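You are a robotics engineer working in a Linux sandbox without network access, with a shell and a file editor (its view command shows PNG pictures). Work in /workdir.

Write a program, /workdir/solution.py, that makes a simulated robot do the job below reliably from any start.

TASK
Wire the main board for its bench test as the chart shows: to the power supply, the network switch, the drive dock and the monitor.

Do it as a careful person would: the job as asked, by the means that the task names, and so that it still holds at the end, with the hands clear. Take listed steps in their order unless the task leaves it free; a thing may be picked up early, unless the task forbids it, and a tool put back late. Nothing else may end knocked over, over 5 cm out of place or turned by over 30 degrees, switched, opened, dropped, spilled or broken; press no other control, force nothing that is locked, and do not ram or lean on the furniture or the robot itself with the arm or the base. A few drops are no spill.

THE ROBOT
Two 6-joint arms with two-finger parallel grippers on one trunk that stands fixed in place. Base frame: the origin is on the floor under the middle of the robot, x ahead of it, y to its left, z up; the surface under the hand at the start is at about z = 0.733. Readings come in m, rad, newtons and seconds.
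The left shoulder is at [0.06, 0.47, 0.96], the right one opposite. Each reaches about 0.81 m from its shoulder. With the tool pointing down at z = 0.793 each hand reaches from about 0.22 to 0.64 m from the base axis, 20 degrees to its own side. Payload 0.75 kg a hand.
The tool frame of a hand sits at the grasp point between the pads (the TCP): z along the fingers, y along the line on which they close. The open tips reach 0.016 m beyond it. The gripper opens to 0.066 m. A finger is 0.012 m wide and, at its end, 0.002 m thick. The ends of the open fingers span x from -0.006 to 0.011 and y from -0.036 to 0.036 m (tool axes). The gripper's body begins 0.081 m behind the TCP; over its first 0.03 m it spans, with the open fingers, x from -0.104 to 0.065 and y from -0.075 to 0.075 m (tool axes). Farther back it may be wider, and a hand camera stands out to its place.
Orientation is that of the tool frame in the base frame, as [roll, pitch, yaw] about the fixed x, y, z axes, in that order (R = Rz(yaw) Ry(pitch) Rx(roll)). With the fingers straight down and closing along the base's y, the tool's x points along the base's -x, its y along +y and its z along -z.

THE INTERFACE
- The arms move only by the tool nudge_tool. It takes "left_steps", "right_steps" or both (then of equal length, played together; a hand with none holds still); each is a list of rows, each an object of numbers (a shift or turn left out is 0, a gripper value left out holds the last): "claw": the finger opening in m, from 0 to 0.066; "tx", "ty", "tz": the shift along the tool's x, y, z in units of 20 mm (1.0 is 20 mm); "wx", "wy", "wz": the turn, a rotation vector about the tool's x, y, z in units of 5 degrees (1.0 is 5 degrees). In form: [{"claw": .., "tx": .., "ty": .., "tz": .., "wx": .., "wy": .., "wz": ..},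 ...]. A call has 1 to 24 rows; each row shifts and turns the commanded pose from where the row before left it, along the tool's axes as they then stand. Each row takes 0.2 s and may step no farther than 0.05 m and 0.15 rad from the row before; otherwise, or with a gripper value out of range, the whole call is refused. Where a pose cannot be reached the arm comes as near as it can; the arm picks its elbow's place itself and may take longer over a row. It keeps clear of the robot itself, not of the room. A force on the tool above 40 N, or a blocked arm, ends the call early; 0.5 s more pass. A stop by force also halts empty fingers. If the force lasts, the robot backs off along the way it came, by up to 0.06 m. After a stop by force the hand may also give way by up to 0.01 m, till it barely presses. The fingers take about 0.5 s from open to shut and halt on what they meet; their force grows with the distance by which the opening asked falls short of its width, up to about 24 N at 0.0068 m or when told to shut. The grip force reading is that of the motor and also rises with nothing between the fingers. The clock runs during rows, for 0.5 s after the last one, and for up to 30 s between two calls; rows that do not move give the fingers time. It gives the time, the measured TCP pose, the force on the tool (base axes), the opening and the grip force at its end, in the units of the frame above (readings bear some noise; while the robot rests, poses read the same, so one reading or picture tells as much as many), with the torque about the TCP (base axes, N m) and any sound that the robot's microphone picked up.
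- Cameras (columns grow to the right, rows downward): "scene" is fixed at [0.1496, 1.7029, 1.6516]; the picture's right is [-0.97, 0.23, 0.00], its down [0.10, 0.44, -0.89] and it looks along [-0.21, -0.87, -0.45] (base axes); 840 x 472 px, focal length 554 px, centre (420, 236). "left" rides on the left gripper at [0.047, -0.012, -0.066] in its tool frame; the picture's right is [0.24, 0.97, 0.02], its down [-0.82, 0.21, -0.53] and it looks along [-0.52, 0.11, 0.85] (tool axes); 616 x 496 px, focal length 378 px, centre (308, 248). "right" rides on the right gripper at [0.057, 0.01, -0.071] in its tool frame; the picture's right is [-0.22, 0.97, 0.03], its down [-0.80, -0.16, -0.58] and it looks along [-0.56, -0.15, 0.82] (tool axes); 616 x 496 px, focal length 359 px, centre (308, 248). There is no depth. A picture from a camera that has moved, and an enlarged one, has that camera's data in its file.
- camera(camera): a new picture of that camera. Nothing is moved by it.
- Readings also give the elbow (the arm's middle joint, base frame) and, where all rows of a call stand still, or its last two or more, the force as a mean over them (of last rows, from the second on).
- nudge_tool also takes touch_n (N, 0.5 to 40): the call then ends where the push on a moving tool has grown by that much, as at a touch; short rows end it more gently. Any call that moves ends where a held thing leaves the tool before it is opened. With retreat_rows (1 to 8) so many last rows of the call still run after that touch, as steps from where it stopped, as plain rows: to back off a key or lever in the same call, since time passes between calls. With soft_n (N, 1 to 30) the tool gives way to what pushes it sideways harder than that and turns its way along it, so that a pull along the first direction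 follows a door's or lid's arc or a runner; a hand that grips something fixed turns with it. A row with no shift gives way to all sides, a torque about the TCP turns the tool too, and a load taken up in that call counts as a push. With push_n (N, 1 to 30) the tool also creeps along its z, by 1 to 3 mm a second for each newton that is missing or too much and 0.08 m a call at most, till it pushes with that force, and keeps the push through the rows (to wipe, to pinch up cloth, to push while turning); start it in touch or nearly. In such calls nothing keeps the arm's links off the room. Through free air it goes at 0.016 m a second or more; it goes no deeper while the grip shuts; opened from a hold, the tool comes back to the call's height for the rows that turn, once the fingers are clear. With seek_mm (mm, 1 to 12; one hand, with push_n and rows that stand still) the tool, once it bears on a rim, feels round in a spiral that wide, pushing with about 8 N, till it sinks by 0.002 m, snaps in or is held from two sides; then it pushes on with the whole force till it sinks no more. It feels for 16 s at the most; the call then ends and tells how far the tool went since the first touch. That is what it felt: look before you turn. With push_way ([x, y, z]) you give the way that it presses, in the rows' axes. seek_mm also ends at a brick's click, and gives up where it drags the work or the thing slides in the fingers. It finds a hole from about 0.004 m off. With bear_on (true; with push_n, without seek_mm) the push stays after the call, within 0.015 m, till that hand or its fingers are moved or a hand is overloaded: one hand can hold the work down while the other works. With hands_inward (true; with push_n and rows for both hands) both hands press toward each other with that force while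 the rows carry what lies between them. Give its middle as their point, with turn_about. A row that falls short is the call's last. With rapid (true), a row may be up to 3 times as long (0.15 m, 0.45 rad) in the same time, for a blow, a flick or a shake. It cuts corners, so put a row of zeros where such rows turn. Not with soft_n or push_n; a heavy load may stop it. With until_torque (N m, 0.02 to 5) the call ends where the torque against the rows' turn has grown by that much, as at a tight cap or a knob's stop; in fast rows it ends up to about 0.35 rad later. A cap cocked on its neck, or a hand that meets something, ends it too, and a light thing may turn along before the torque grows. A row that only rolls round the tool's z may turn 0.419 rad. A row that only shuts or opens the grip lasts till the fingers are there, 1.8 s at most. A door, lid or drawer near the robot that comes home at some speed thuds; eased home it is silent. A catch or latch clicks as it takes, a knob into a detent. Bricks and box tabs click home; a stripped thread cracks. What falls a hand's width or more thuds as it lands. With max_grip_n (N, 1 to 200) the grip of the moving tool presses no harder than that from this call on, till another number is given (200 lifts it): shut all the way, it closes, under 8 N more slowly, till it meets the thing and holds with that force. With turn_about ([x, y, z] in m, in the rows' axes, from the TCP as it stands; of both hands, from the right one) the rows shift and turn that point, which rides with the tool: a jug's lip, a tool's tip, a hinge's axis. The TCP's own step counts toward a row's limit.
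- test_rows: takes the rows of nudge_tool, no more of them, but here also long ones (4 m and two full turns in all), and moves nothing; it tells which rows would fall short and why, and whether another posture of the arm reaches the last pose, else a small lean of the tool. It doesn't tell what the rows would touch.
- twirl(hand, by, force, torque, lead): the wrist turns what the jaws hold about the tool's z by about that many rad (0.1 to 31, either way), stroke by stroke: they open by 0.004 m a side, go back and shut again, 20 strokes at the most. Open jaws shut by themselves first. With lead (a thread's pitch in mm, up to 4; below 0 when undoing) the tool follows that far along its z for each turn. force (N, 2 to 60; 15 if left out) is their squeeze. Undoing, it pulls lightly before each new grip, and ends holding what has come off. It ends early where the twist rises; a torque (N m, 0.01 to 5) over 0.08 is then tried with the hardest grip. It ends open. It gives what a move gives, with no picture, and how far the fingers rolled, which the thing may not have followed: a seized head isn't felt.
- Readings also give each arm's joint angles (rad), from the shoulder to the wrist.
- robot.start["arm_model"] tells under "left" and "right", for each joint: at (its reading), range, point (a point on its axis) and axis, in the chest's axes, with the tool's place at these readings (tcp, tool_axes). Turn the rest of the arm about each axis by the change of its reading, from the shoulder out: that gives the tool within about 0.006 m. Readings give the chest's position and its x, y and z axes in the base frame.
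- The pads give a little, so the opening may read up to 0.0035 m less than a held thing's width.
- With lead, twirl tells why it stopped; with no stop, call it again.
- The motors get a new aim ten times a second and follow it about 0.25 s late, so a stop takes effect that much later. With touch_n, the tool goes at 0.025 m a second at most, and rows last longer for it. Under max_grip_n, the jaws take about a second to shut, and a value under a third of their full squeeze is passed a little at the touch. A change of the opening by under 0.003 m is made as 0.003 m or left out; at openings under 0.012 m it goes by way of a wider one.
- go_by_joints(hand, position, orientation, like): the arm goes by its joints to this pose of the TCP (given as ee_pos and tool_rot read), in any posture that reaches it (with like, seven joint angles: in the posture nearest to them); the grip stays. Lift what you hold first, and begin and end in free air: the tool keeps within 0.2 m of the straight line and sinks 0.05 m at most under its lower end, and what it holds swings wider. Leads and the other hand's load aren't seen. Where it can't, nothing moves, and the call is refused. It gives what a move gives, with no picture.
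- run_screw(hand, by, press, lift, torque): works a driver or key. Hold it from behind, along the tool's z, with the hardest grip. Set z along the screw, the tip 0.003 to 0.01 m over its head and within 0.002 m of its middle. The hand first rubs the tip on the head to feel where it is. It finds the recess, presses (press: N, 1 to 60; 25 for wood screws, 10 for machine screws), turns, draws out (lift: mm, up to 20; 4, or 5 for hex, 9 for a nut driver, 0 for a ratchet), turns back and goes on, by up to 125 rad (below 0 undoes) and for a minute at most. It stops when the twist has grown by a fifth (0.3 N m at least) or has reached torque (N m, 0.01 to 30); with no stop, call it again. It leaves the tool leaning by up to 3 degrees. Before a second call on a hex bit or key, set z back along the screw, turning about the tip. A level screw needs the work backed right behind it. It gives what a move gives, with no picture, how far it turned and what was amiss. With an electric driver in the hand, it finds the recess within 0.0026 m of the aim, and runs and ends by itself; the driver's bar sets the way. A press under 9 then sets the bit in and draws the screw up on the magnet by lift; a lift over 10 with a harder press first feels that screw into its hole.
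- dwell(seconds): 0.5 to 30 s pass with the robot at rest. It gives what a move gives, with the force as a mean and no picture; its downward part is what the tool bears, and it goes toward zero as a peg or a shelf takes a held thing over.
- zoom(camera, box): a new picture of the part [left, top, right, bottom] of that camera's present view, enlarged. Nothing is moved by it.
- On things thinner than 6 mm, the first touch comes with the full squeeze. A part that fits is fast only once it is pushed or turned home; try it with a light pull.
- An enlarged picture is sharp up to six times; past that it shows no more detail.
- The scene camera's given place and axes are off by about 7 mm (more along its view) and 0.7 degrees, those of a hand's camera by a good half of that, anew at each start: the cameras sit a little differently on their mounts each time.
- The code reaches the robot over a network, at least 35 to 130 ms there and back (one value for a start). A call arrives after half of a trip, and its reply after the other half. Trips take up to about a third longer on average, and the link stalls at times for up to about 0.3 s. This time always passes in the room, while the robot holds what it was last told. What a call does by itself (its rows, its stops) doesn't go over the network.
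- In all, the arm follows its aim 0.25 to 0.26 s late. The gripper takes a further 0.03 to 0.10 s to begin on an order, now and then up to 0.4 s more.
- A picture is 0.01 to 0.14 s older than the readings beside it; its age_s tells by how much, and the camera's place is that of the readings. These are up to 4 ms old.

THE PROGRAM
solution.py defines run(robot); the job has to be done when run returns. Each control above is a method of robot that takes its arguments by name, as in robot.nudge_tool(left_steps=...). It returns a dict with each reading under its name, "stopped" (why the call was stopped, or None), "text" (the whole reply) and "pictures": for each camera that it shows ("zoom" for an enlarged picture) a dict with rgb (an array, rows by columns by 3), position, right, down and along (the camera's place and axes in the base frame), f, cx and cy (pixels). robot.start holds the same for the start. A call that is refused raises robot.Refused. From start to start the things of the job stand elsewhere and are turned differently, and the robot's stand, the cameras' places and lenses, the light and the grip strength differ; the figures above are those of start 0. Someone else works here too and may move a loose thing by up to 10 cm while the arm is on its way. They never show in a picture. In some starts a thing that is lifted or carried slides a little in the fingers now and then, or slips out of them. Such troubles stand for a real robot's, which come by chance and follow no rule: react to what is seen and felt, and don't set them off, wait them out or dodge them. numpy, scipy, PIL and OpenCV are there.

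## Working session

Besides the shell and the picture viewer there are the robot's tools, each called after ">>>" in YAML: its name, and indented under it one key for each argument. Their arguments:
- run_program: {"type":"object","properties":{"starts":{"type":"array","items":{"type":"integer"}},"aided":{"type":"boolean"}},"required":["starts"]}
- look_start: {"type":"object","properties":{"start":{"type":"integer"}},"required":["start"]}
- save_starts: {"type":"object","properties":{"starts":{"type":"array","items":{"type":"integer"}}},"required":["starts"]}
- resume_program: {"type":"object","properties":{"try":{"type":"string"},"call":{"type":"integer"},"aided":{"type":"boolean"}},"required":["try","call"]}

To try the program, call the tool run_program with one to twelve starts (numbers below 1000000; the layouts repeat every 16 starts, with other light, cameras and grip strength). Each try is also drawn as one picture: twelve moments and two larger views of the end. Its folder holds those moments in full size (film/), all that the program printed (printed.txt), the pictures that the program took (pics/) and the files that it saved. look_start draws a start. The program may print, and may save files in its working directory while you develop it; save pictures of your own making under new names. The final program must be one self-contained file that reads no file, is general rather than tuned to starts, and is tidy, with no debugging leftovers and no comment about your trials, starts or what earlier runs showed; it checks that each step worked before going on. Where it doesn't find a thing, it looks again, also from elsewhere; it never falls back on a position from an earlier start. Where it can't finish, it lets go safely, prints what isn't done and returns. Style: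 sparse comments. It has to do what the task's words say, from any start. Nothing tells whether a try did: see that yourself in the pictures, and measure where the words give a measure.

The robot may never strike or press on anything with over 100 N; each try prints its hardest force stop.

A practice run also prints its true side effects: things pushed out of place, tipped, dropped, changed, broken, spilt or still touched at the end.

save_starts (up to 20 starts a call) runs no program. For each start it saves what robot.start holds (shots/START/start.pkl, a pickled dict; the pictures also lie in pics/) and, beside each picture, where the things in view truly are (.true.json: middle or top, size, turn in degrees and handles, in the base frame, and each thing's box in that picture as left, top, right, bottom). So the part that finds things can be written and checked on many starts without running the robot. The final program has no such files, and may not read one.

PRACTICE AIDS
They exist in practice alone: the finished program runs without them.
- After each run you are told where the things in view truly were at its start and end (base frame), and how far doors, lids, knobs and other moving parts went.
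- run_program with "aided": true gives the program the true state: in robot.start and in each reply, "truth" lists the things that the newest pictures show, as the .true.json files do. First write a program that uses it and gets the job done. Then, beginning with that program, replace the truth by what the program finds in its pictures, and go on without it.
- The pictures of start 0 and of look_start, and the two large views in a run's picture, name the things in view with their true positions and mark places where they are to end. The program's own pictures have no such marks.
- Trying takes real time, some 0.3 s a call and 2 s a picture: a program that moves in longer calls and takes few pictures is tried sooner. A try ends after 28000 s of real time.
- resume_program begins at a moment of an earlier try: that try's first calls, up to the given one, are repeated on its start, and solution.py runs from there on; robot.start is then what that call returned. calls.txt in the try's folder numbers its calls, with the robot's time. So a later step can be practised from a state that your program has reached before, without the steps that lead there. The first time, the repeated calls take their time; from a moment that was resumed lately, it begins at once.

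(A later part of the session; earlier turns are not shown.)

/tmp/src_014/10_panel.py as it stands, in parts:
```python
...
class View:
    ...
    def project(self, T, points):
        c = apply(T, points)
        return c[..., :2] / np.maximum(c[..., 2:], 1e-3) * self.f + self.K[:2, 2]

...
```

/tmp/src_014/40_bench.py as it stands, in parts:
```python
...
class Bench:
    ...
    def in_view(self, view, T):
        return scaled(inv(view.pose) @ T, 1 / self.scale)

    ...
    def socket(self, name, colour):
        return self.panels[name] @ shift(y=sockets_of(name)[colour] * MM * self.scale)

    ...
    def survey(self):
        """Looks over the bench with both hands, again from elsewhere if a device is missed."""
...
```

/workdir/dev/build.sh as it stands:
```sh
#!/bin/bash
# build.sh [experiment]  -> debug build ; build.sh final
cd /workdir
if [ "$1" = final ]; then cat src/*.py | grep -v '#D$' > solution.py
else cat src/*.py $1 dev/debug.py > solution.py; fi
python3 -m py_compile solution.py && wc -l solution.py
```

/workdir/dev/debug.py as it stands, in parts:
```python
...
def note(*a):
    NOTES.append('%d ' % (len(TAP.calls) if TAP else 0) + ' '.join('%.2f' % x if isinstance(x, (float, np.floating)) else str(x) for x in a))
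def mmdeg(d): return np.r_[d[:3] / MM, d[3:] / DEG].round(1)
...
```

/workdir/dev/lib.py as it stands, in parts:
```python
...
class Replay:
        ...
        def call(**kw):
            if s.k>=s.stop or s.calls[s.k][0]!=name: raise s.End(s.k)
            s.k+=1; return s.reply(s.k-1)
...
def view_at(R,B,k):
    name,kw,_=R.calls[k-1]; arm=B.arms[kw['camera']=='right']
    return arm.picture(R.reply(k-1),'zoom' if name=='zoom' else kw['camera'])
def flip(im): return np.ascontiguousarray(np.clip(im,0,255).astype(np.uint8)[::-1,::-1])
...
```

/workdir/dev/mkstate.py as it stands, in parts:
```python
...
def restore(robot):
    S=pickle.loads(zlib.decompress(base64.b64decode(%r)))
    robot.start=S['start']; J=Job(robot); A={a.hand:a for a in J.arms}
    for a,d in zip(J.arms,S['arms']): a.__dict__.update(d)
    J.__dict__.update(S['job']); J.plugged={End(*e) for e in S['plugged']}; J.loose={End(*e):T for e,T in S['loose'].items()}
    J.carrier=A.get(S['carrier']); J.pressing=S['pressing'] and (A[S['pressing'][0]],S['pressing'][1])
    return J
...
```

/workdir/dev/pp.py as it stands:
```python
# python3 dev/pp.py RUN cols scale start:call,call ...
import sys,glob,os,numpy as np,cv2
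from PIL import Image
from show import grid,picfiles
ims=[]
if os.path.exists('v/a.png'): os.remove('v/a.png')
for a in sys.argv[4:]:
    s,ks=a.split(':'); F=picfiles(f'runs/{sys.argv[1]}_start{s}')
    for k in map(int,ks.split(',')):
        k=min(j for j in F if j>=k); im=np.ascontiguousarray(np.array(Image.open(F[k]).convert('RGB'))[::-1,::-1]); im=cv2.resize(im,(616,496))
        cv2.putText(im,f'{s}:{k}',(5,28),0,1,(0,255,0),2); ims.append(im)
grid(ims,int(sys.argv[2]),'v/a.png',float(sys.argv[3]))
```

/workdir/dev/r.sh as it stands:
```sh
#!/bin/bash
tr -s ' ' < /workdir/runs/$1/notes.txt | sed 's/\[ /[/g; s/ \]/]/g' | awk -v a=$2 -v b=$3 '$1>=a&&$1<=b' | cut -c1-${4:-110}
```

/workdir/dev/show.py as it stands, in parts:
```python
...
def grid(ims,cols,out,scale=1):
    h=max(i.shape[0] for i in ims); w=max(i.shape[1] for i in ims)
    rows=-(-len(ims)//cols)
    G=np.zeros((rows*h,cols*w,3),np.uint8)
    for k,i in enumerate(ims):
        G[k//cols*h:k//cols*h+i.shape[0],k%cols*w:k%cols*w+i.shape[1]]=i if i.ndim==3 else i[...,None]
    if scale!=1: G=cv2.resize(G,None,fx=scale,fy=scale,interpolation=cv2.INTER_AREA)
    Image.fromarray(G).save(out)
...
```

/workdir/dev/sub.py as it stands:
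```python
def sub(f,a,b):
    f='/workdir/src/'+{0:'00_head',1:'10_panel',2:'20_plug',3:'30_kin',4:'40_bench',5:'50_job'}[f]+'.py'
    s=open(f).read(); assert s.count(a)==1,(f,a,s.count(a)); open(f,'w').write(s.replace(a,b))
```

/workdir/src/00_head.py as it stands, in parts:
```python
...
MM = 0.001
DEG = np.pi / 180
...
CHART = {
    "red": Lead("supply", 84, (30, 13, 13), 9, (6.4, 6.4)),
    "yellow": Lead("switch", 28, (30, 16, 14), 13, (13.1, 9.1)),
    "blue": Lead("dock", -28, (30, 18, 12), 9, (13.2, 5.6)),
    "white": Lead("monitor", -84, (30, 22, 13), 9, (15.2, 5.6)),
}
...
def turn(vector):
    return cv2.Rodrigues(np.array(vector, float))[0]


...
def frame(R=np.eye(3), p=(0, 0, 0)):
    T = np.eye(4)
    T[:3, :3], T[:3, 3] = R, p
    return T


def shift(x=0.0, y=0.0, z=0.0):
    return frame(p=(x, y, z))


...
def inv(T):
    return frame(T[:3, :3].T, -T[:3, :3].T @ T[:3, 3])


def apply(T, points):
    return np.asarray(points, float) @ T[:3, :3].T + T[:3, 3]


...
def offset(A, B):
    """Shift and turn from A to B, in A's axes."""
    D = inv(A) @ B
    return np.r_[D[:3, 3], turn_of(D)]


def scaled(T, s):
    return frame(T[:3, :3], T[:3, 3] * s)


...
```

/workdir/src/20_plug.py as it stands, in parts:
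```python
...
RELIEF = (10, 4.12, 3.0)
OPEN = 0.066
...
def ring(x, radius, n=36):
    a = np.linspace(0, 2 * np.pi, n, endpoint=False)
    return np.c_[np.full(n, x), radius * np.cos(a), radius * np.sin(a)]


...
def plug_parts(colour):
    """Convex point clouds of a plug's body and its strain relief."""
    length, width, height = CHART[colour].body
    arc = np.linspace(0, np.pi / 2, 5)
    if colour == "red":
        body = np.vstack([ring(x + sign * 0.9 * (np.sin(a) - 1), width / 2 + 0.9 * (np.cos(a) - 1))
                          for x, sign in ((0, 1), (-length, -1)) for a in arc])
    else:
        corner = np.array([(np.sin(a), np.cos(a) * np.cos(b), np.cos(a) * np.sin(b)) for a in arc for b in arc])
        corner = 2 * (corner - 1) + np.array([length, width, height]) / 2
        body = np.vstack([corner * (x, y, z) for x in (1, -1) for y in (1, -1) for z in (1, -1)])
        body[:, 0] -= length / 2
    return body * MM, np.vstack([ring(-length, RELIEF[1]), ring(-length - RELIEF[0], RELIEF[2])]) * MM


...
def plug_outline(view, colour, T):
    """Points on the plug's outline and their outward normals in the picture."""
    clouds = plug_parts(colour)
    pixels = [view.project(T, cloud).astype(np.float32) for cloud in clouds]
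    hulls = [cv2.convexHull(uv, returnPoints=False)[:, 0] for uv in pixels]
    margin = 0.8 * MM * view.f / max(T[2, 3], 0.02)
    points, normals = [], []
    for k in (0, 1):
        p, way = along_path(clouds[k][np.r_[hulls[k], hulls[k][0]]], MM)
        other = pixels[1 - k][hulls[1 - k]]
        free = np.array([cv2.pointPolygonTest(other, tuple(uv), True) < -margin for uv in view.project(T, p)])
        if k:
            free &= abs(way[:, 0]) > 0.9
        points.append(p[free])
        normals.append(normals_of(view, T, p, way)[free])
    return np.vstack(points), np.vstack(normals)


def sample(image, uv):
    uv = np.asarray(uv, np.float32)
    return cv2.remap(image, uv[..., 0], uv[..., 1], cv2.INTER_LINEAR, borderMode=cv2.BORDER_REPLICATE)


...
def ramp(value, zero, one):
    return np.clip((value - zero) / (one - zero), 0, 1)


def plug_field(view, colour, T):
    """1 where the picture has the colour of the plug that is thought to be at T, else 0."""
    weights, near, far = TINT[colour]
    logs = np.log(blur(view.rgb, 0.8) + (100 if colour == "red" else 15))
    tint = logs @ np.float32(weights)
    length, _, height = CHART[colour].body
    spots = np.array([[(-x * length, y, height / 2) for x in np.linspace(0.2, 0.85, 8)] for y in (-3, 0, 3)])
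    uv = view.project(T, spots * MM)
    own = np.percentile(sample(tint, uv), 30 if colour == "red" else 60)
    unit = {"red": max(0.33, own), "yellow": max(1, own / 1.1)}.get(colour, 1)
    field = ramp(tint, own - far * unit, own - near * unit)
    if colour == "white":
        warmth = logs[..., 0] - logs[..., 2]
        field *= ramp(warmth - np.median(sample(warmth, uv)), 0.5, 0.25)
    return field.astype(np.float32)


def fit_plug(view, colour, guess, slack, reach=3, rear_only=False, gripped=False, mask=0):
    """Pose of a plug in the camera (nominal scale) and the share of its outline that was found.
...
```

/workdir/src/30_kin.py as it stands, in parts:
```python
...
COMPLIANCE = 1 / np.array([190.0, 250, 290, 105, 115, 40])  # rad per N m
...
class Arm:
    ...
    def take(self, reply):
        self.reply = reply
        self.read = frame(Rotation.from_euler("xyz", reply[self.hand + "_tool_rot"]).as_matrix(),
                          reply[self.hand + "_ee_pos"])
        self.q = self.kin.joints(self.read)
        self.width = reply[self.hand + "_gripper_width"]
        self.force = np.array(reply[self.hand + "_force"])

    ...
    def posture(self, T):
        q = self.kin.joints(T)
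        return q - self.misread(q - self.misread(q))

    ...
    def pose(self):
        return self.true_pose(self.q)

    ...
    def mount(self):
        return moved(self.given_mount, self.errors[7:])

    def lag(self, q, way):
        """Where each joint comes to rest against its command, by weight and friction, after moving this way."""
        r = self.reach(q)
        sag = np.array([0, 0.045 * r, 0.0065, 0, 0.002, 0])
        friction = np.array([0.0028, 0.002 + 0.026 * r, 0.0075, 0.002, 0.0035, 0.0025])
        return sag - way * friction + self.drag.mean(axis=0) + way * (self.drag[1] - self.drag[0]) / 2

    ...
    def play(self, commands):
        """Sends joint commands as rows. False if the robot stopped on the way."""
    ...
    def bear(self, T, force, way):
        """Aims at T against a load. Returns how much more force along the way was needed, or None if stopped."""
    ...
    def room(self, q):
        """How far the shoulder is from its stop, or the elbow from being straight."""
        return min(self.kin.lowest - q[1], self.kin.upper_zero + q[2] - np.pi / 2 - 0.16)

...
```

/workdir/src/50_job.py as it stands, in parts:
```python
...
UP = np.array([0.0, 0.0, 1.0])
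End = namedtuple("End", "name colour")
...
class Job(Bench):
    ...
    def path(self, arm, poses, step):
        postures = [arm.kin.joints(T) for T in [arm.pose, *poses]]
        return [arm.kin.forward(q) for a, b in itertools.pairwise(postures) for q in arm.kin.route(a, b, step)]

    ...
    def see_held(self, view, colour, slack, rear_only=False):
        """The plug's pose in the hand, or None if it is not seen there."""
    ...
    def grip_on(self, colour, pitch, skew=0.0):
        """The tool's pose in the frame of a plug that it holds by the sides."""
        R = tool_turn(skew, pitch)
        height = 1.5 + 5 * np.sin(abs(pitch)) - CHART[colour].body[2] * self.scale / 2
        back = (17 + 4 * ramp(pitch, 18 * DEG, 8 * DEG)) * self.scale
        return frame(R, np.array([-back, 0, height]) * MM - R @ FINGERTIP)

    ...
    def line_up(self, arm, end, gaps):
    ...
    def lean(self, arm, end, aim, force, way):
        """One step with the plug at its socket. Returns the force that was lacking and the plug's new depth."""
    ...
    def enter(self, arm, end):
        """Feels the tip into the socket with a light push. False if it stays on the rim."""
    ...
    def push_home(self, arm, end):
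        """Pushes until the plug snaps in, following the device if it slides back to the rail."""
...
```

```bash
cd /workdir/dev && cat >> lib.py <<'EOF'
def job_of(d):
    R=Replay('/workdir/runs/'+d); f=f'/tmp/J{d.replace("start","")}.pkl'; J=Job(R)
    if not os.path.exists(f):
        J.survey(); pickle.dump(([a.errors for a in J.arms],J.table,J.scale,J.panels),open(f,'wb'))
    (J.arms[0].errors,J.arms[1].errors),J.table,J.scale,J.panels=pickle.load(open(f,'rb'))
    return R,J
def width_at(R,a,k): return [c[2][a.hand+'_gripper_width'] for c in R.calls[:k] if a.hand+'_gripper_width' in c[2]][-1]
EOF
cat > path.py <<'EOF'
exec(open('lib.py').read())
R,J=job_of(sys.argv[1]); a=J.arms[sys.argv[2]=='r']
for k in range(*map(int,sys.argv[3:])):
    r=R.calls[k-1][2]
    if a.hand+'_ee_pos' in r:
        a.take(r); print(k,(a.pose[:3,3]/MM).round().astype(int),a.q.round(1),a.force.round().astype(int))
EOF
python3 path.py 018_start3 l 528 675 7; ./r.sh 018_start3 528 675 60 | grep -v "in hand"
```

```text
535 [322 284 846] [ 0.8  0.2  2.1 -0.4  1.   2.1] [-1  0 -5]
542 [319 309 846] [ 0.6  0.2  2.1 -0.1  1.   1.5] [ 5 -3 -4]
549 [318 333 846] [0.4 0.2 2.2 0.2 0.9 0.9] [ 6 -2 -2]
556 [317 356 845] [0.1 0.1 2.3 0.5 0.9 0.3] [1 0 4]
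563 [315 379 845] [-0.1  0.1  2.4  0.8  0.9 -0.3] [ 5  1 -3]
570 [314 402 845] [-0.3  0.1  2.6  1.1  0.9 -0.9] [ 3  1 -1]
577 [323 423 838] [-0.4  0.1  2.7  1.4  0.8 -1.5] [-4 -2  2]
584 [323 443 829] [-0.5  0.2  2.6  1.3  0.9 -1.5] [ 0 -3 -5]
591 [310 437 861] [-0.4 -0.   2.6  0.9  0.9 -1. ] [ 0  0 -5]
598 [290 425 897] [-0.1 -0.3  2.5  0.5  0.9 -0.4] [ 6  0 -2]
605 [271 414 933] [ 0.2 -0.6  2.5  0.   0.9  0.2] [ 8 -4 -1]
612 [260 425 953] [ 0.3 -0.8  2.6 -0.2  0.9  0.4] [ 4 -4 -2]
619 [262 481 954] [-0.1 -0.8  2.6  0.1  0.9 -0.2] [ 1 -4 -2]
626 [262 456 953] [ 0.1 -0.8  2.6 -0.   0.9  0. ] [-2  1 -3]
633 [260 384 954] [ 0.6 -0.7  2.5 -0.2  0.9  0.6] [-3  1  0]
647 [275 345 926] [ 0.5 -0.4  2.4 -0.   0.9  0.5] [-4  0 -1]
654 [291 370 897] [ 0.2 -0.2  2.4  0.4  0.9 -0.1] [1 0 3]
661 [308 393 869] [-0.2 -0.1  2.5  0.8  0.9 -0.7] [2 0 2]
668 [325 418 839] [-0.4  0.1  2.6  1.2  0.9 -1.3] [1 0 3]
531 travel left 0.10 0.02 18.57
583 tow [-3.2 -1.5 0.83] [-0.3 9.89 9.38]
586 tow [-2.69 -1.58 -0.5] [-2.6 -1.33 5.17]
587 tow [-2.88 -1.79 -0.67] [-5.3 -2.91 4.67]
588 tow [-2.73 -1.3 -0.91] [-5.5 -3.12 4.51]
595 tow [-3.24 -0.45 -2.07] [-4.65 -2.18 3.89]
604 tow [0.13 3.05 -1.04] [-2.5 1.52 4.39]
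605 tow [0.12 3.22 -0.37] [-2.44 1.71 4.11]
614 tow [-0.35 3.83 -1.23] [0.23 10.67 -1.43]
617 tow [-0.47 4.75 -0.2] [0.17 10.69 0.34]
618 tow [-0.5 4.03 -0.79] [-0.22 13.15 -0.2]
619 tow [-0.29 3.98 -0.14] [-0.25 12.43 -0.8]
620 tow [-0.74 4.23 0.24] [-0.04 12.38 -0.15]
621 tow [-0.28 4.51 0.66] [-0.5 12.62 0.23]
640 found again supply [-1.5 0.3 0. 0. 0. -0.1]
666 tow [-0.82 -3.39 0.5] [1.61 1.8 -3.18]
671 panel 6 [3.6 -0.2 0.4 -0.4 -0. -0.9]
675 SETBACK the supply is no longer where it was
```

```bash
cd /workdir/dev && cat > t.py <<'EOF'
exec(open('lib.py').read())
os.chdir('/workdir')
def hidden(cam,pts,opening):
    z=np.arange(15,-60,-1.0)[:,None]*MM
    u=(z-cam[2])/(pts[:,2]-cam[2])
    x,y=np.moveaxis(cam[:2]+u[...,None]*(pts-cam)[:,:2],-1,0)/MM
    up=15-z/MM; y=abs(y)-opening/2/MM
    return ((u>0)&(u<1)&(x>-2.2-0.33*up)&(x<7.8+0.2*up)&(y>0.1*up)&(y<1.5+0.445*up)).any(axis=0)
ims=[]
for s,ks in ((2,[251,264]),(7,[1265,340]),(5,[899]),(3,[1410])):
    R,J=job_of(f'018_start{s}')
    for k in ks:
        v=view_at(R,J,k); a=v.arm; w=width_at(R,a,k)
        H,W=v.grey.shape; uu,vv=np.meshgrid(np.arange(0,W,2),np.arange(0,H,2))
        p=np.c_[uu.ravel(),vv.ravel(),np.ones(uu.size)]@np.linalg.inv(v.K).T*0.3
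        m=cv2.resize(hidden(a.mount[:3,3],apply(a.mount,p),w).reshape(uu.shape).astype(np.uint8),(W,H))
        im=(255*(v.rgb/255)**0.6).astype(np.uint8); im[cv2.morphologyEx(m,cv2.MORPH_GRADIENT,np.ones((2,2)))>0]=(0,255,0)
        im=cv2.resize(flip(im),(616,496)); cv2.putText(im,f'{s}:{k}',(5,28),0,1,(0,255,0),2); ims.append(im)
grid(ims,3,'v/a.png',0.65)
EOF
rm -f ../v/a.png; python3 t.py
```

```text
(no output)
```

View /workdir/v/a.png

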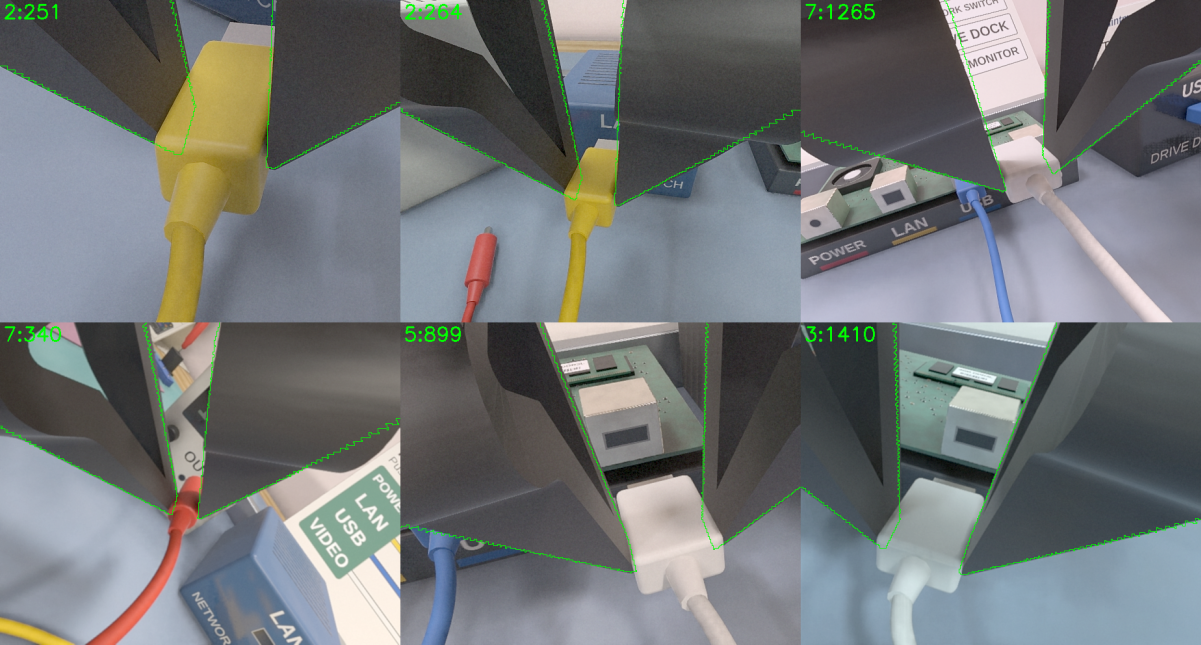

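```bash
cd /workdir/dev && cp -r ../src /tmp/src_018 && python3 - <<'EOF'
from sub import sub
sub(1,"        self.arm, self.q, self.plugs = None, None, {}\n","        self.arm, self.q, self.opening, self.plugs = None, None, OPEN, {}\n")
sub(3,"        view.arm, view.pose = self, self.pose @ self.mount\n","        view.arm, view.pose, view.opening = self, self.pose @ self.mount, self.width\n")
sub(2,'''def plug_field(''','''def behind_fingers(lens, points, opening):
    """Which points the fingers hide from the lens, all in tool axes."""
    z = np.arange(14.8, -50, -2)[:, None] * MM
    share = (z - lens[2]) / (points[:, 2] - lens[2])
    rays = (points - lens)[:, :2] + (0, 0.7 * MM * np.sign(lens[1]))
    x, y = np.moveaxis(lens[:2] + share[..., None] * rays, -1, 0) / MM
    up, out = 15 - z / MM, abs(y) - opening / 2 / MM
    inside = (x > -2.2 - 0.33 * up) & (x < 8.2 + 0.2 * up) & (out > 0.1 * up) & (out < 1.8 + 0.445 * up)
    return (inside & (share > 0) & (share < 1)).any(axis=0)


def plug_field(''')
sub(2,'''        points, normals = points[~spoilt], normals[~spoilt]
''','''        enough = 0.7 * np.sum(~spoilt)
        if view.opening < 0.06:
            spoilt |= behind_fingers(view.arm.mount[:3, 3], apply(view.arm.mount @ scaled(T, view.scale), points * view.scale), view.opening)
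        points, normals = points[~spoilt], normals[~spoilt]
''')
sub(2,"    return T, float(np.mean(found & (abs(error) < max(1.0, 0.3 * per_mm))))","    return T, np.sum(found & (abs(error) < max(1.0, 0.3 * per_mm))) / max(len(points), enough)")
EOF
cat > mkheld.py <<'EOF'
exec(open('lib.py').read())
os.chdir('/workdir')
S=[]
for d in sys.argv[1:]:
    R,J=job_of(d); n=Counter()
    for l in open(f'runs/{d}/notes.txt'):
        w=l.split()
        if len(w)<3: continue
        if w[1]=='=====': colour=w[-1]; name=w[-2]
        if w[1]=='plan':
            arm=J.arms[w[2]=='right']; n[colour,name]+=1
            g=dict(d=d,colour=colour,name=name,pitch=float(w[6]),scale=J.scale,mount=arm.mount,held=inv(J.grip_on(colour,float(w[6])*DEG)),pics=[])
            if n[colour,name]<3: S.append(g)
        if w[1]=='in' or 'not seen in the fingers' in l:
            k=int(w[0]); p=list(R.calls[k-1][2]['pictures'].values())[0]; g['pics'].append((k,R.files[k],p)); g['width']=width_at(R,arm,k)
pickle.dump([g for g in S if len(g['pics'])>1],open('dev/held.pkl','wb'))
EOF
python3 mkheld.py $(ls ../runs | grep '^018\|^014')
cat > evheld.py <<'EOF'
exec(open('lib.py').read())
os.chdir('/workdir')
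if len(sys.argv)>3: exec(open(sys.argv[3]).read())
from types import SimpleNamespace as NS
S=pickle.load(open('dev/held.pkl','rb')); ims=[]; show=eval(sys.argv[2]) if len(sys.argv)>2 else []
J=Job.__new__(Job)
for colour in sys.argv[1].split(','):
  Q=[];D=[];A=[];bad=[]
  for i,g in enumerate(S):
    if g['colour']!=colour: continue
    J.held=g['held']; J.scale=g['scale']; H=[]; q_=[]
    for j,(k,f,p) in enumerate(g['pics'][:5]):
        v=View(dict(p,rgb=np.array(Image.open(f).convert('RGB')))); v.pose=g['mount']; v.opening=g['width']; v.scale=J.scale; v.arm=NS(mount=g['mount'],pose=np.eye(4),width=g['width'])
        h=J.see_held(v,colour,globals().get('GRIPPED',(4,1,4,.7,8,.7))); J.held=J.held if h is None else h; H.append(J.held@shift(.009)); q_.append(J.quality); T=J.in_view(v,J.held)
        if (i,j) in show:
            uv=v.project(T,plug_outline(v,colour,T)[0]); n=int(np.ptp(uv,axis=0).max()*1.3); x,y=(uv.mean(0)-n/2).astype(int).clip(0); z=300/n
            for im in (v.rgb,np.dstack([plug_field(v,colour,T)*255]*3)):
                im=cv2.resize(im[y:y+n,x:x+n].astype(np.uint8),None,fx=z,fy=z,interpolation=cv2.INTER_CUBIC)
                for u in uv: cv2.circle(im,tuple(((u-(x,y)+.5)*z).astype(int)),1,(0,255,0),-1)
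                ims.append(flip(im))
    d=np.array([mmdeg(offset(g['held']@shift(.009),h)) for h in H]); Q+=q_; D+=list(d-d.mean(0)); A+=list(d)
    if min(q_)<.5 or abs(d[:,1]).max()>1.2 or np.ptp(d[:,0])>2.5 or abs(d[:,[3,5]]).max()>2: bad.append(f"{i}/s{g['d'][9:]} q{min(q_):.2f} x{d[:,0].round(0).astype(int)} y{abs(d[:,1]).max()} a{abs(d[:,[3,5]]).max()}")
  print(colour,len(Q),'q %.2f'%np.mean(Q),'rms',np.sqrt(np.mean(np.square(D),0)),'abs',np.sqrt(np.mean(np.square(A),0)),'\n    ',' | '.join(bad))
if ims: grid(ims,4,'v/a.png')
EOF
python3 evheld.py red,yellow,blue,white
```

```text
red 79 q 0.95 rms [0.31 0.09 0.32 0.06 0.59 0.16] abs [1.34 0.16 1.21 0.12 1.46 0.43] 
     
yellow 77 q 0.93 rms [0.38 0.13 0.24 0.12 0.82 0.16] abs [1.31 0.23 1.04 0.35 1.39 0.28] 
     
blue 73 q 0.94 rms [0.36 0.14 0.3  0.16 0.81 0.19] abs [1.3  0.26 2.07 0.52 5.54 0.43] 
     
white 71 q 0.87 rms [0.34 0.18 0.58 0.28 1.04 0.31] abs [1.22 0.48 2.17 0.58 3.13 0.9 ] 
     23/s2 q0.77 x[-1 -2 -1 -1] y1.4 a2.8 | 39/s4 q0.67 x[0 0 0 0] y1.3 a2.3 | 57/s7 q0.47 x[0 0] y0.0 a0.3 | 58/s7 q0.40 x[3 0] y0.9 a0.5
```

```bash
cd /workdir/dev && rm -f ../v/a.png; python3 evheld.py white '[(23,0),(23,2),(39,2),(57,0),(57,1),(58,1)]' >/dev/null
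```

```text
(no output)
```

View /workdir/v/a.png

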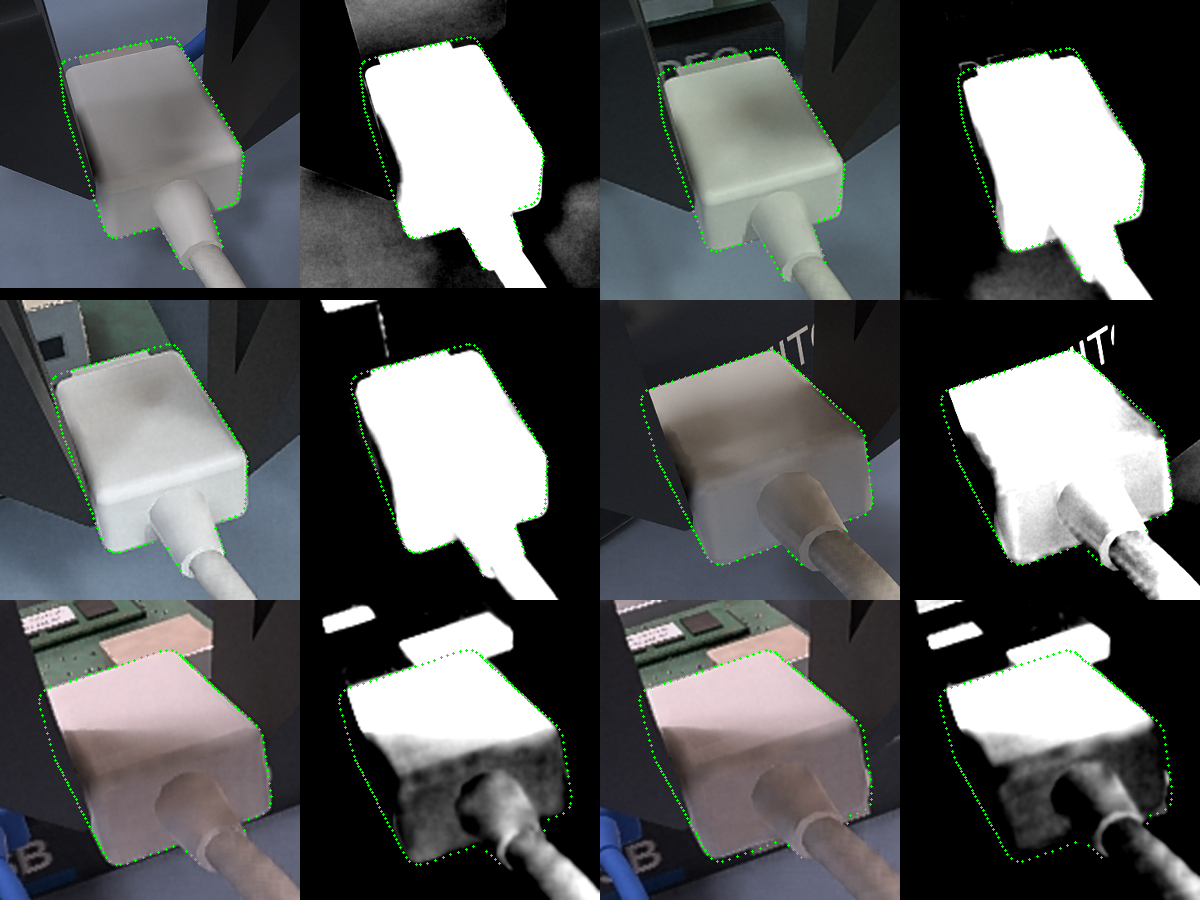

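```bash
cd /workdir/dev && python3 - <<'EOF'
from sub import sub
sub(2,'''    """Convex point clouds of a plug's body and its strain relief."""''','''    """Convex point clouds of a plug's body, its strain relief and its metal tip."""''')
sub(2,'''    return body * MM, np.vstack([ring(-length, RELIEF[1]), ring(-length - RELIEF[0], RELIEF[2])]) * MM
''','''    relief = np.vstack([ring(-length, RELIEF[1]), ring(-length - RELIEF[0], RELIEF[2])])
    y, z = np.divide(CHART[colour].hole, 2) - 0.5
    return body * MM, relief * MM, np.array(list(itertools.product((0, CHART[colour].tip), (-y, y), (-z, z)))) * MM
''')
sub(2,'''        other = pixels[1 - k][hulls[1 - k]]
        free = np.array([cv2.pointPolygonTest(other, tuple(uv), True) < -margin for uv in view.project(T, p)])
        if k:
            free &= abs(way[:, 0]) > 0.9
''','''        free = abs(way[:, 0]) >= 0.9 * k
        for other, gap in [(1 - k, margin), (2, 0)][:1 + (colour == "white")]:
            hull = pixels[other][hulls[other]]
            free &= [cv2.pointPolygonTest(hull, tuple(uv), True) < -gap for uv in view.project(T, p)]
''')
sub(2,'''    field = ramp(tint, own - far * unit, own - near * unit)
''','''    if colour == "white":
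        rear = view.project(T, np.array([[(-length, y, z) for y in (-8, -6, 6, 8)] for z in (0, 3)]) * MM)
        top, back = uv.mean(axis=(0, 1)), rear.mean(axis=(0, 1))
        rearward = ramp(np.indices(tint.shape[::-1]).T @ (back - top), top @ (back - top), back @ (back - top))
        own = own + rearward * np.clip(np.median(sample(tint, rear)) + 0.15 - own, -0.6, 0)
    field = ramp(tint, own - far * unit, own - near * unit)
''')
EOF
python3 evheld.py white
```

```text
white 71 q 0.94 rms [0.09 0.05 0.08 0.09 0.14 0.11] abs [1.18 0.19 1.51 0.33 1.72 0.42] 
     
```

```bash
cd /workdir/dev && python3 - <<'EOF'
from sub import sub
sub(2,'''            spoilt |= behind_fingers(view.arm.mount[:3, 3], apply(view.arm.mount @ scaled(T, view.scale), points * view.scale), view.opening)
''','''            spoilt |= behind_fingers(view, apply(T, points) * scale)
''')
sub(2,"        if view.opening < 0.06:\n","        if scale:\n")
sub(2,'''def behind_fingers(lens, points, opening):
    """Which points the fingers hide from the lens, all in tool axes."""
''','''def behind_fingers(view, points):
    """Which of these points, given in the camera's axes, the fingers hide."""
    lens, points = view.arm.mount[:3, 3], apply(view.arm.mount, points)
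''')
sub(2,"abs(y) - opening / 2 / MM","abs(y) - view.opening / 2 / MM")
sub(2,"def fit_plug(view, colour, guess, slack, reach=3, rear_only=False, gripped=False, mask=0):","def fit_plug(view, colour, guess, slack, scale=None, reach=3, rear_only=False, gripped=False, mask=0):")
sub(2,'''    Reflections spoil the outline: of the front near a socket, and of a round plug between the fingers.
''','''    With the true scale given, what the fingers hide is left out. Reflections spoil the outline, too: that
    of the front near a socket, and that of a round plug between the fingers.
''')
sub(5,'''        T, quality = fit_plug(view, colour, self.in_view(view, arm.pose @ guess), slack, 3, rear_only, True)
''','''        T, quality = fit_plug(view, colour, self.in_view(view, arm.pose @ guess), slack, self.scale,
                              rear_only=rear_only, gripped=True)
''')
sub(5,"slack, 4, mask=mask)","slack, self.scale, 4, mask=mask)")
EOF
cat > tp.py <<'EOF'
# truth of plugs: tp.py RUN colour call...
import pickle,sys
start,calls,_=pickle.load(open(f'/workdir/runs/{sys.argv[1]}/log.pkl','rb'))
for k in map(int,sys.argv[3:]):
    while not calls[k-1][2].get('truth'): k-=1
    T=calls[k-1][2]['truth']; T=T['things'] if isinstance(T,dict) else T
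    print(k,[(t['centre'],t.get('yaw',-90)+90,t.get('tilt'),t.get('foot_top_z')) for t in T if t['name']==sys.argv[2]+' plug'])
EOF
./r.sh 018_start2 362 389 100; python3 tp.py 018_start2 blue 371;  ./r.sh 018_start2 344 361 100; python3 tp.py 018_start2 yellow 351; ./r.sh 018_start2 1066 1075 100; python3 tp.py 018_start2 white 1075; ./r.sh 018_start2 725 738 100|tail -4; python3 tp.py 018_start2 red 738; ./r.sh 018_start4 1351 1359 100; python3 tp.py 018_start4 red 1359; ./r.sh 018_start3 980 1022 100;  python3 tp.py 018_start3 red 993; cd ..;  python3 dev/pp.py 018 4 0.5 2:371,380,738,351 3:992,1018 4:850,1381
```

```text
362 ===== board blue
366 blue [('0.32', '(459 -99 742.5 h-53.6)'), ('0.32', '(480 -204 743.5 h-29.2)')]
366 plan left cost 2.82 pitch 40.00 open 28.69 
371 lying 0.03 [-1.1 5.8 0.9 -1.9 -0.2 1.9]
371 SETBACK the plug is no longer where it was seen
372 ===== board blue
375 blue [('0.50', '(482 -203 742.8 h-29.6)'), ('0.31', '(460 -97 742.4 h-55.1)')]
375 plan left cost 2.94 pitch 35.00 open 28.69 
380 lying 0.02 [-0.6 4.5 1.2 -0.8 0.4 -0.1]
380 SETBACK the plug is no longer where it was seen
381 ===== board blue
384 blue [('0.29', '(460 -97 742.5 h-53.2)')]
384 plan left cost 2.71 pitch 40.00 open 28.69 
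389 lying 0.07 [-1.5 6. 3. -0.8 -2.2 1.]
389 SETBACK the plug is no longer where it was seen
371 [([0.447, -0.084, 0.742], -54.0, 90, [0.736, 0.748]), ([0.465, -0.193, 0.742], -29.0, 90, [0.736, 0.748])]
344 ===== switch yellow
347 yellow [('0.50', '(405 306 744.5 h49.9)')]
347 plan left cost 0.00 pitch 20.00 open 26.73 
351 lying 0.48 [2. 2.6 -2.5 4.1 3.1 -3.4]
351 SETBACK the plug is no longer where it was seen
352 ===== switch yellow
355 yellow [('0.54', '(405 308 744.3 h46.5)')]
355 plan left cost 0.00 pitch 20.00 open 26.73 
359 lying 0.62 [-0.2 1.5 -2.4 3.3 4.3 0.1]
361 lying 0.44 [1.4 0.3 -0.2 -0.4 1.2 0.3]
361 SETBACK the plug is no longer where it was seen
351 [([0.388, 0.287, 0.745], 45.0, 80, [0.734, 0.757]), ([0.511, 0.046, 0.78], -3.0, 90, [0.773, 0.788])]
1066 ===== board white
1070 white [('0.49', '(391 32 745.0 h50.4)')]
1070 plan right cost 0.01 pitch 20.00 open 32.62 
1075 lying 0.03 [1.1 2.7 1.6 2. -0.4 -0.7]
1075 SETBACK the plug is no longer where it was seen
1075 [([0.366, 0.013, 0.746], 46.0, 77, [0.734, 0.758]), ([0.531, -0.313, 0.781], 2.0, 90, [0.774, 0.787])]
733 red [('0.15', '(430 777 744.6 h94.0)'), ('0.14', '(438 652 744.8 h-86.3)'), ('0.11', '(442 587 7
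733 plan left cost 0.44 pitch 30.00 open 23.78 
738 lying 0.00 [0. 0. -0. -0. -0. 0.]
738 SETBACK the plug is no longer where it was seen
738 [([0.394, 0.56, 0.743], -36.0, 89, [0.736, 0.75]), ([0.37, 0.426, 0.743], -48.0, 90, [0.736, 0.749])]
1351 ===== supply red
1354 red [('0.42', '(350 193 752.3 h88.7)'), ('0.14', '(384 10 751.6 h-109.0)')]
1354 plan left cost 0.44 pitch 30.00 open 23.68 
1359 lying 0.25 [0.5 1.4 0.3 0. 6.5 -1.7]
1359 SETBACK the plug is no longer where it was seen
1359 [([0.344, 0.183, 0.759], 26.0, 66, [0.741, 0.776]), ([0.385, 0.023, 0.752], 234.0, 82, [0.74, 0.763])]
980 ===== supply red
986 red [('0.55', '(269 291 750.4 h-43.8)')]
986 plan left cost 5.39 pitch 25.00 open 27.82 
991 lying 0.98 [0. -0.5 0.1 -0. -1. 0.3]
993 lying 0.99 [1.1 0.5 -0.2 -0. -1.7 0.]
996 down [0.2 0.6 16.7 -0.1 0.3 0.4]
996 SETBACK the fingers did not get down beside the plug
998 ===== supply red
1001 red [('0.47', '(269 291 750.3 h-43.7)'), ('0.07', '(497 158 751.4 h162.6)'), ('0.01', '(471 165
1001 plan left cost 6.23 pitch 10.00 open 23.32 
1005 lying 0.99 [-0. 0.1 0.5 -0. -2.2 -0.2]
1010 lying 0.99 [0.3 0.4 0.1 -0. -1.1 0.2]
1015 lying 0.99 [0. 0. 0.1 -0. -1. -0.]
1022 down [-1.3 2.6 15.8 0.3 -0.1 0.7]
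1022 SETBACK the fingers did not get down beside the plug
993 [([0.263, 0.302, 0.748], -44.0, 90, [0.74, 0.757])]
```

View /workdir/v/a.png

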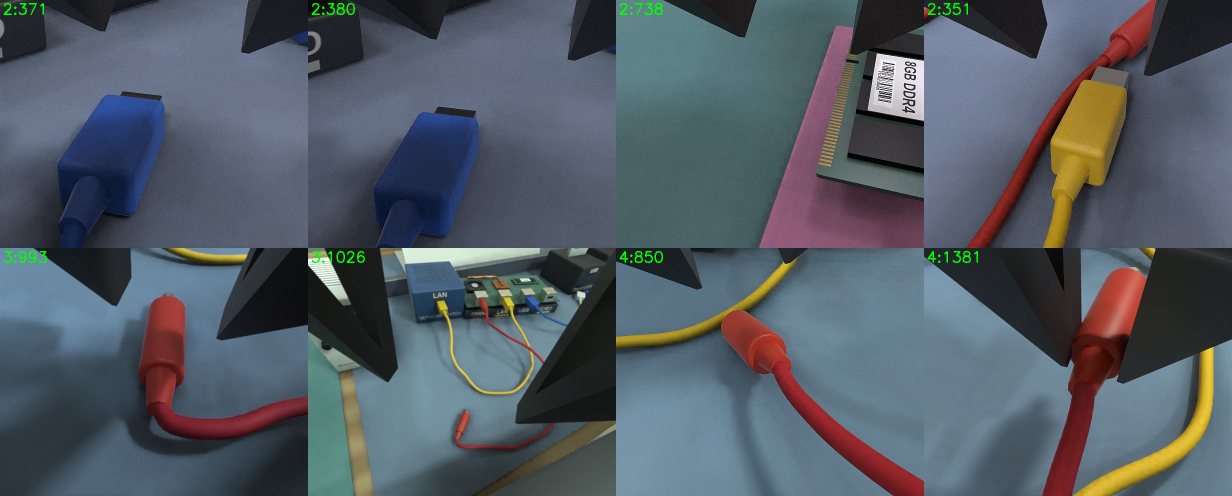

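```bash
cd /workdir && cat > dev/f.py <<'EOF'
# f.py RUN from to [every]: force/reading (depth y z pitch yaw) slip
import sys,re,numpy as np
cur=[];n=0
for l in open(f'/workdir/runs/{sys.argv[1]}/notes.txt'):
    w=l.split(); g=[np.array(x.split(),float) for x in re.findall(r'\[([-\d. ]*)\]',l)]
    if len(w)<2 or not w[0].isdigit() or not int(sys.argv[2])<=int(w[0])<=int(sys.argv[3]): continue
    if w[1] in('f','pull'):
        n+=1
        if n%int((sys.argv+[1])[4])==0: cur.append('%s/%d(%.1f %.1f %.1f|%.1f %.1f)s%.1f m%s'%(w[2],-g[0][0],*g[1],float(w[w.index('slip')+1]),l.split(']')[1].split()[1]))
    elif w[1] in('!','SETBACK'): cur.append(' '.join(w[1:4]))
print(sys.argv[1],'; '.join(cur))
EOF
python3 dev/f.py 018_start2 118 145 2; python3 dev/f.py 018_start2 210 236 2; python3 dev/f.py 018_start2 440 462;  python3 dev/f.py 018_start4 255 279 2; python3 dev/f.py 018_start7 1385 1410 2;  python3 dev/f.py 018_start7 1635 1656 2; python3 dev/f.py 018_start8 200 222 2; python3 - <<'EOF'
import pickle
start,calls,_=pickle.load(open('/workdir/runs/018_start3/log.pkl','rb'))
for k in (995,1550): print(k,[l[:230] for l in calls[k-1][2]['text'].split('\n') if not l.startswith(('right','chest'))])
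print(start['arm_model']['left']['range'])
EOF
```

```text
018_start2 8/-1(-8.9 -3.1 -1.1|-0.0 -0.2)s-0.6 m13; 12/-4(-8.9 -3.6 -0.5|-0.1 -0.5)s-0.5 m13; 17/17(-8.8 -3.1 1.5|-0.2 -0.6)s-0.7 m13; 21/20(-8.9 -3.2 1.5|-0.1 -0.3)s-0.6 m13; 25/23(-8.8 -3.4 0.9|-0.2 -0.3)s-0.8 m13; 28/25(-8.7 -3.9 1.2|-0.6 -0.0)s-1.1 m13; 31/4(-8.6 -4.4 1.0|-0.6 -0.4)s-1.2 m13; SETBACK the plug
018_start2 7/14(-6.4 0.0 -0.9|0.2 0.1)s-0.3 m15; 12/-1(-6.0 0.0 -0.9|0.3 0.1)s-0.3 m15; 16/19(-5.5 -0.0 -1.0|0.2 0.1)s-0.3 m15; 20/24(-5.1 -0.0 -0.9|0.2 0.0)s-0.5 m15; 24/13(-4.3 -0.1 -0.8|0.1 0.3)s-0.4 m15; ! heard: snap; 27/31(0.2 -0.2 -0.5|0.1 0.2)s-0.4 m16
018_start2 11/20(-1.5 -1.6 -1.1|0.4 -0.0)s-0.1 m11; 13/23(-1.4 -1.6 -1.2|0.3 -0.3)s-0.1 m11; 15/21(-1.4 -1.5 -1.1|0.3 -0.4)s-0.1 m11; 17/24(-1.4 -1.6 -1.2|0.4 -0.4)s-0.1 m11; 18/23(-0.5 -1.5 -1.4|0.1 -0.2)s-0.2 m12; 21/25(-0.5 -1.5 -1.4|0.3 -0.2)s-0.2 m12; 23/27(-0.5 -1.5 -1.4|0.4 -0.2)s-0.2 m12; 25/25(-0.4 -1.5 -1.4|0.4 -0.3)s-0.3 m12; 25/25(1.9 -1.1 -1.1|-0.1 -0.1)s-0.6 m12; 29/35(2.0 -1.2 -1.2|0.2 -0.2)s-0.7 m12
018_start4 12/18(-10.2 0.1 -2.1|0.4 -0.9)s-0.1 m14; 17/21(-10.1 -0.0 0.3|0.0 -0.2)s-0.2 m14; 21/22(-10.2 0.1 0.5|0.1 -0.5)s-0.2 m14; 25/29(-10.1 0.5 -0.0|0.1 -0.7)s-0.3 m14; 24/2(-3.5 -0.8 0.0|-0.8 0.0)s-0.6 m14; 29/32(-2.1 -0.3 0.1|0.2 -0.1)s-0.6 m15; SETBACK the plug
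018_start7 10/21(-4.1 3.8 -1.4|0.8 0.0)s-0.2 m13; 13/14(-4.0 4.5 -2.0|0.3 0.2)s-0.2 m12; 18/12(-4.0 4.5 -2.0|0.1 0.4)s-0.2 m12; 22/16(-3.9 4.6 -1.6|0.1 0.6)s-0.2 m12; 26/21(-3.9 4.7 -1.5|0.1 0.3)s-0.3 m12; 31/26(-3.8 4.8 -1.2|0.0 0.3)s-0.4 m12; SETBACK the plug
018_start7 17/21(-8.7 -0.0 -0.5|0.1 0.0)s-0.4 m10; 20/21(-8.5 -0.0 -0.5|0.1 0.1)s-0.4 m9; 22/24(-3.0 0.2 1.0|-0.2 -0.4)s-1.2 m15; 26/24(-2.9 0.4 0.9|0.1 0.1)s-1.3 m14; 30/29(-2.9 0.3 0.9|0.0 0.1)s-1.3 m14; SETBACK the plug
018_start8 16/17(-1.9 -0.2 0.1|0.0 -0.0)s-0.2 m18; 19/15(0.3 -0.2 0.1|-0.0 0.7)s-0.1 m17; 24/15(0.4 -0.3 -0.0|0.3 0.2)s-0.2 m17; 28/21(0.4 -0.3 -0.0|0.2 0.1)s-0.2 m17; 32/28(0.4 -0.3 -0.0|0.2 0.1)s-0.2 m17
995 ['time: 1011.0', 'left_ee_pos: [0.2534, 0.3095, 0.7758]', 'left_tool_rot: [3.135, 0.409, 2.112]', 'left_force: [-2.9, 0.2, 3.0]', 'left_wrist_torque: [0.23, -0.01, 0.01]', 'left_gripper_width: 0.0279', 'left_gripper_force: 0.0', 'left_joint angles: [0.553, 0.138, 0.0, 2.74, 2.108, 0.206, -2.562]', 'left_elbow: [0.1449, 0.4169, 1.2491]', "left joints allow a turn about the tool's z of: [0.0, -0.349]", 'stops so far: 1, the hardest at 40 N']
1550 ['2.03 times; it has an f, cx and cy of its own']
[[-3.05433, 3.05433], [-1.81514, 1.22173], [0.0, 0.0], [0.03491, 3.10669], [-3.05433, 3.05433], [-1.8326, 2.19911], [-3.05433, 3.05433]]
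```

```bash
cd /workdir/dev && python3 - <<'EOF'
from sub import sub
sub(3,'''    def bear(self, T, force, way):
        """Aims at T against a load. Returns how much more force along the way was needed, or None if stopped."""
        q = self.posture(T)
        levers = self.levers(q)
        sense = np.clip((self.posture(frame(p=0.0015 * way) @ T) - self.q) / 0.0012, -1, 1)
        command = q - self.lag(q, sense) + COMPLIANCE * (levers @ force)
        if self.room(command) < 0 or not self.play([command]):
            return None
''','''    def bear(self, T, force, way, wiggles=()):
        """Aims at T against a load, after leaning with each of the further forces in turn.

        Returns how much more force along the way was needed, or None if stopped.
        """
        q = self.posture(T)
        levers = self.levers(q)
        loads = [(force + extra, np.clip(levers @ extra / 0.3, -1, 1)) for extra in wiggles for _ in range(2)]
        loads.append((force, np.clip((self.posture(frame(p=0.0015 * way) @ T) - self.q) / 0.0012, -1, 1)))
        commands = [q - self.lag(q, sense) + COMPLIANCE * (levers @ load) for load, sense in loads]
        if min(map(self.room, commands)) < 0 or not self.play(commands):
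            return None
''')
sub(5,"def lean(self, arm, end, aim, force, way):","def lean(self, arm, end, aim, force, way, wiggle=0):")
sub(5,'''        more = arm.bear(aim @ shift(depth) @ inv(self.held), force, way)
''','''        more = arm.bear(aim @ shift(depth) @ inv(self.held), force, way, [wiggle * UP, -wiggle * UP] * bool(wiggle))
''')
sub(5,"self.lean(arm, end, aim, push, socket[:3, 0])","self.lean(arm, end, aim, push, socket[:3, 0], WIGGLE * (stuck > 0.5 and force > 7 and not snapped))")
sub(5,"force, across, step, snapped = 2.0, np.zeros(2), 0.0015, False","force, across, step, stuck, snapped = 2.0, np.zeros(2), 0.0015, 0, False")
EOF
./r.sh 018_start4 228 242 60 | grep -v hand; python3 mkstate.py 018_start4 239 /tmp/src_018; cat > x1.py <<'EOF'
WIGGLE=3
def run(robot):
    J=restore(robot); arm=J.carrier; end=End('board','yellow')
    J.line_up(arm,end,[0.011,0.011]); ok=J.enter(arm,end); note('entered',ok)
    J.push_home(arm,end)
EOF
./build.sh "dev/state.py dev/x1.py"
```

```text
231 panel 22 [-0.8 0.2 0.7 -0. -0.1 0.2]
235 line 0.75 8 [-21.4 -0.9 -0.6 -0.8 -1.9 -0.]
237 line 0.71 12 [-11. -1.3 -0.4 0. -0.1 0.2]
239 line 0.87 13 [-4.7 0.5 -0. 0.2 -0. 0.4]
241 f -0 [-7 -8 2] 0.81 14 [-12. -0.6 -0.2 0.3 0.] dev [-0.5
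stopped at 230
1761 solution.py
```

>>> resume_program:
  try: "018_start4"
  call: 239

```text
start 4: the program ran to its end; ended at 232 s after 0 calls; force stops 0; side effects: test yellow lead b is still touched; picture: runs/019_start4/film.png
truly, at the start (base frame, m): red lead middle [0.322, 0.199, 0.746]; red plug middle [0.448, 0.246, 0.75], turned -91.0 degrees; red plug middle [0.43, 0.168, 0.75], turned -73.0 degrees; yellow lead middle [0.314, -0.029, 0.746]; yellow plug middle [0.398, 0.067, 0.75], turned -61.0 degrees; yellow plug middle [0.44, -0.011, 0.751], turned -59.0 degrees; blue lead middle [0.358, -0.055, 0.747]; blue plug middle [0.487, -0.105, 0.749], turned -127.0 degrees; blue plug middle [0.4, -0.166, 0.749], turned -135.0 degrees; white lead middle [0.364, -0.338, 0.746]; white plug middle [0.458, -0.243, 0.75], turned -65.0 degrees; white plug middle [0.474, -0.319, 0.75], turned -55.0 degrees; drive dock middle [0.599, -0.296, 0.804], turned -92.0 degrees; test monitor middle [0.588, -0.434, 0.843], turned -88.0 degrees; main board test rig middle [0.607, -0.096, 0.771], turned -89.0 degrees; network switch middle [0.59, 0.114, 0.78], turned -87.0 degrees
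truly, at the end (base frame, m): red lead middle [0.322, 0.199, 0.746]; red plug middle [0.448, 0.246, 0.75], turned -91.0 degrees; red plug middle [0.43, 0.168, 0.75], turned -73.0 degrees; yellow lead middle [0.403, 0.007, 0.765]; yellow plug middle [0.526, 0.089, 0.787], turned -79.0 degrees; yellow plug middle [0.511, -0.069, 0.788], turned -88.0 degrees; blue lead middle [0.382, -0.084, 0.758]; blue plug middle [0.528, -0.124, 0.787], turned -90.0 degrees; blue plug middle [0.403, -0.183, 0.749], turned -132.0 degrees; white lead middle [0.364, -0.338, 0.746]; white plug middle [0.458, -0.243, 0.75], turned -65.0 degrees; white plug middle [0.474, -0.319, 0.75], turned -55.0 degrees; main board test rig middle [0.607, -0.096, 0.771], turned -89.0 degrees; network switch middle [0.602, 0.103, 0.78], turned -80.0 degrees; drive dock middle [0.599, -0.296, 0.804], turned -92.0 degrees; wireless card middle [0.506, 0.484, 0.756], turned -90.0 degrees
Traceback (most recent call last):
  File "solution.py", line 1754, in run
    _run(TAP)
    ~~~~^^^^^
  File "solution.py", line 1722, in run
    J.line_up(arm,end,[0.011,0.011]); ok=J.enter(arm,end); note('entered',ok)
    ~~~~~~~~~^^^^^^^^^^^^^^^^^^^^^^^
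  File "solution.py", line 1393, in line_up
    if not arm.move(levelled(self.socket(*end)) @ shift(-tip - gap) @ inv(self.held), step=0.007):
           ^^^^^^^^
AttributeError: 'NoneType' object has no attribute 'move'
```

```bash
cd /workdir && dev/r.sh 019_start4 0 8 80; python3 dev/f.py 019_start4 0 999
```

```text
0 Traceback (most recent call last):
0 cpu 0.04
019_start4 
```

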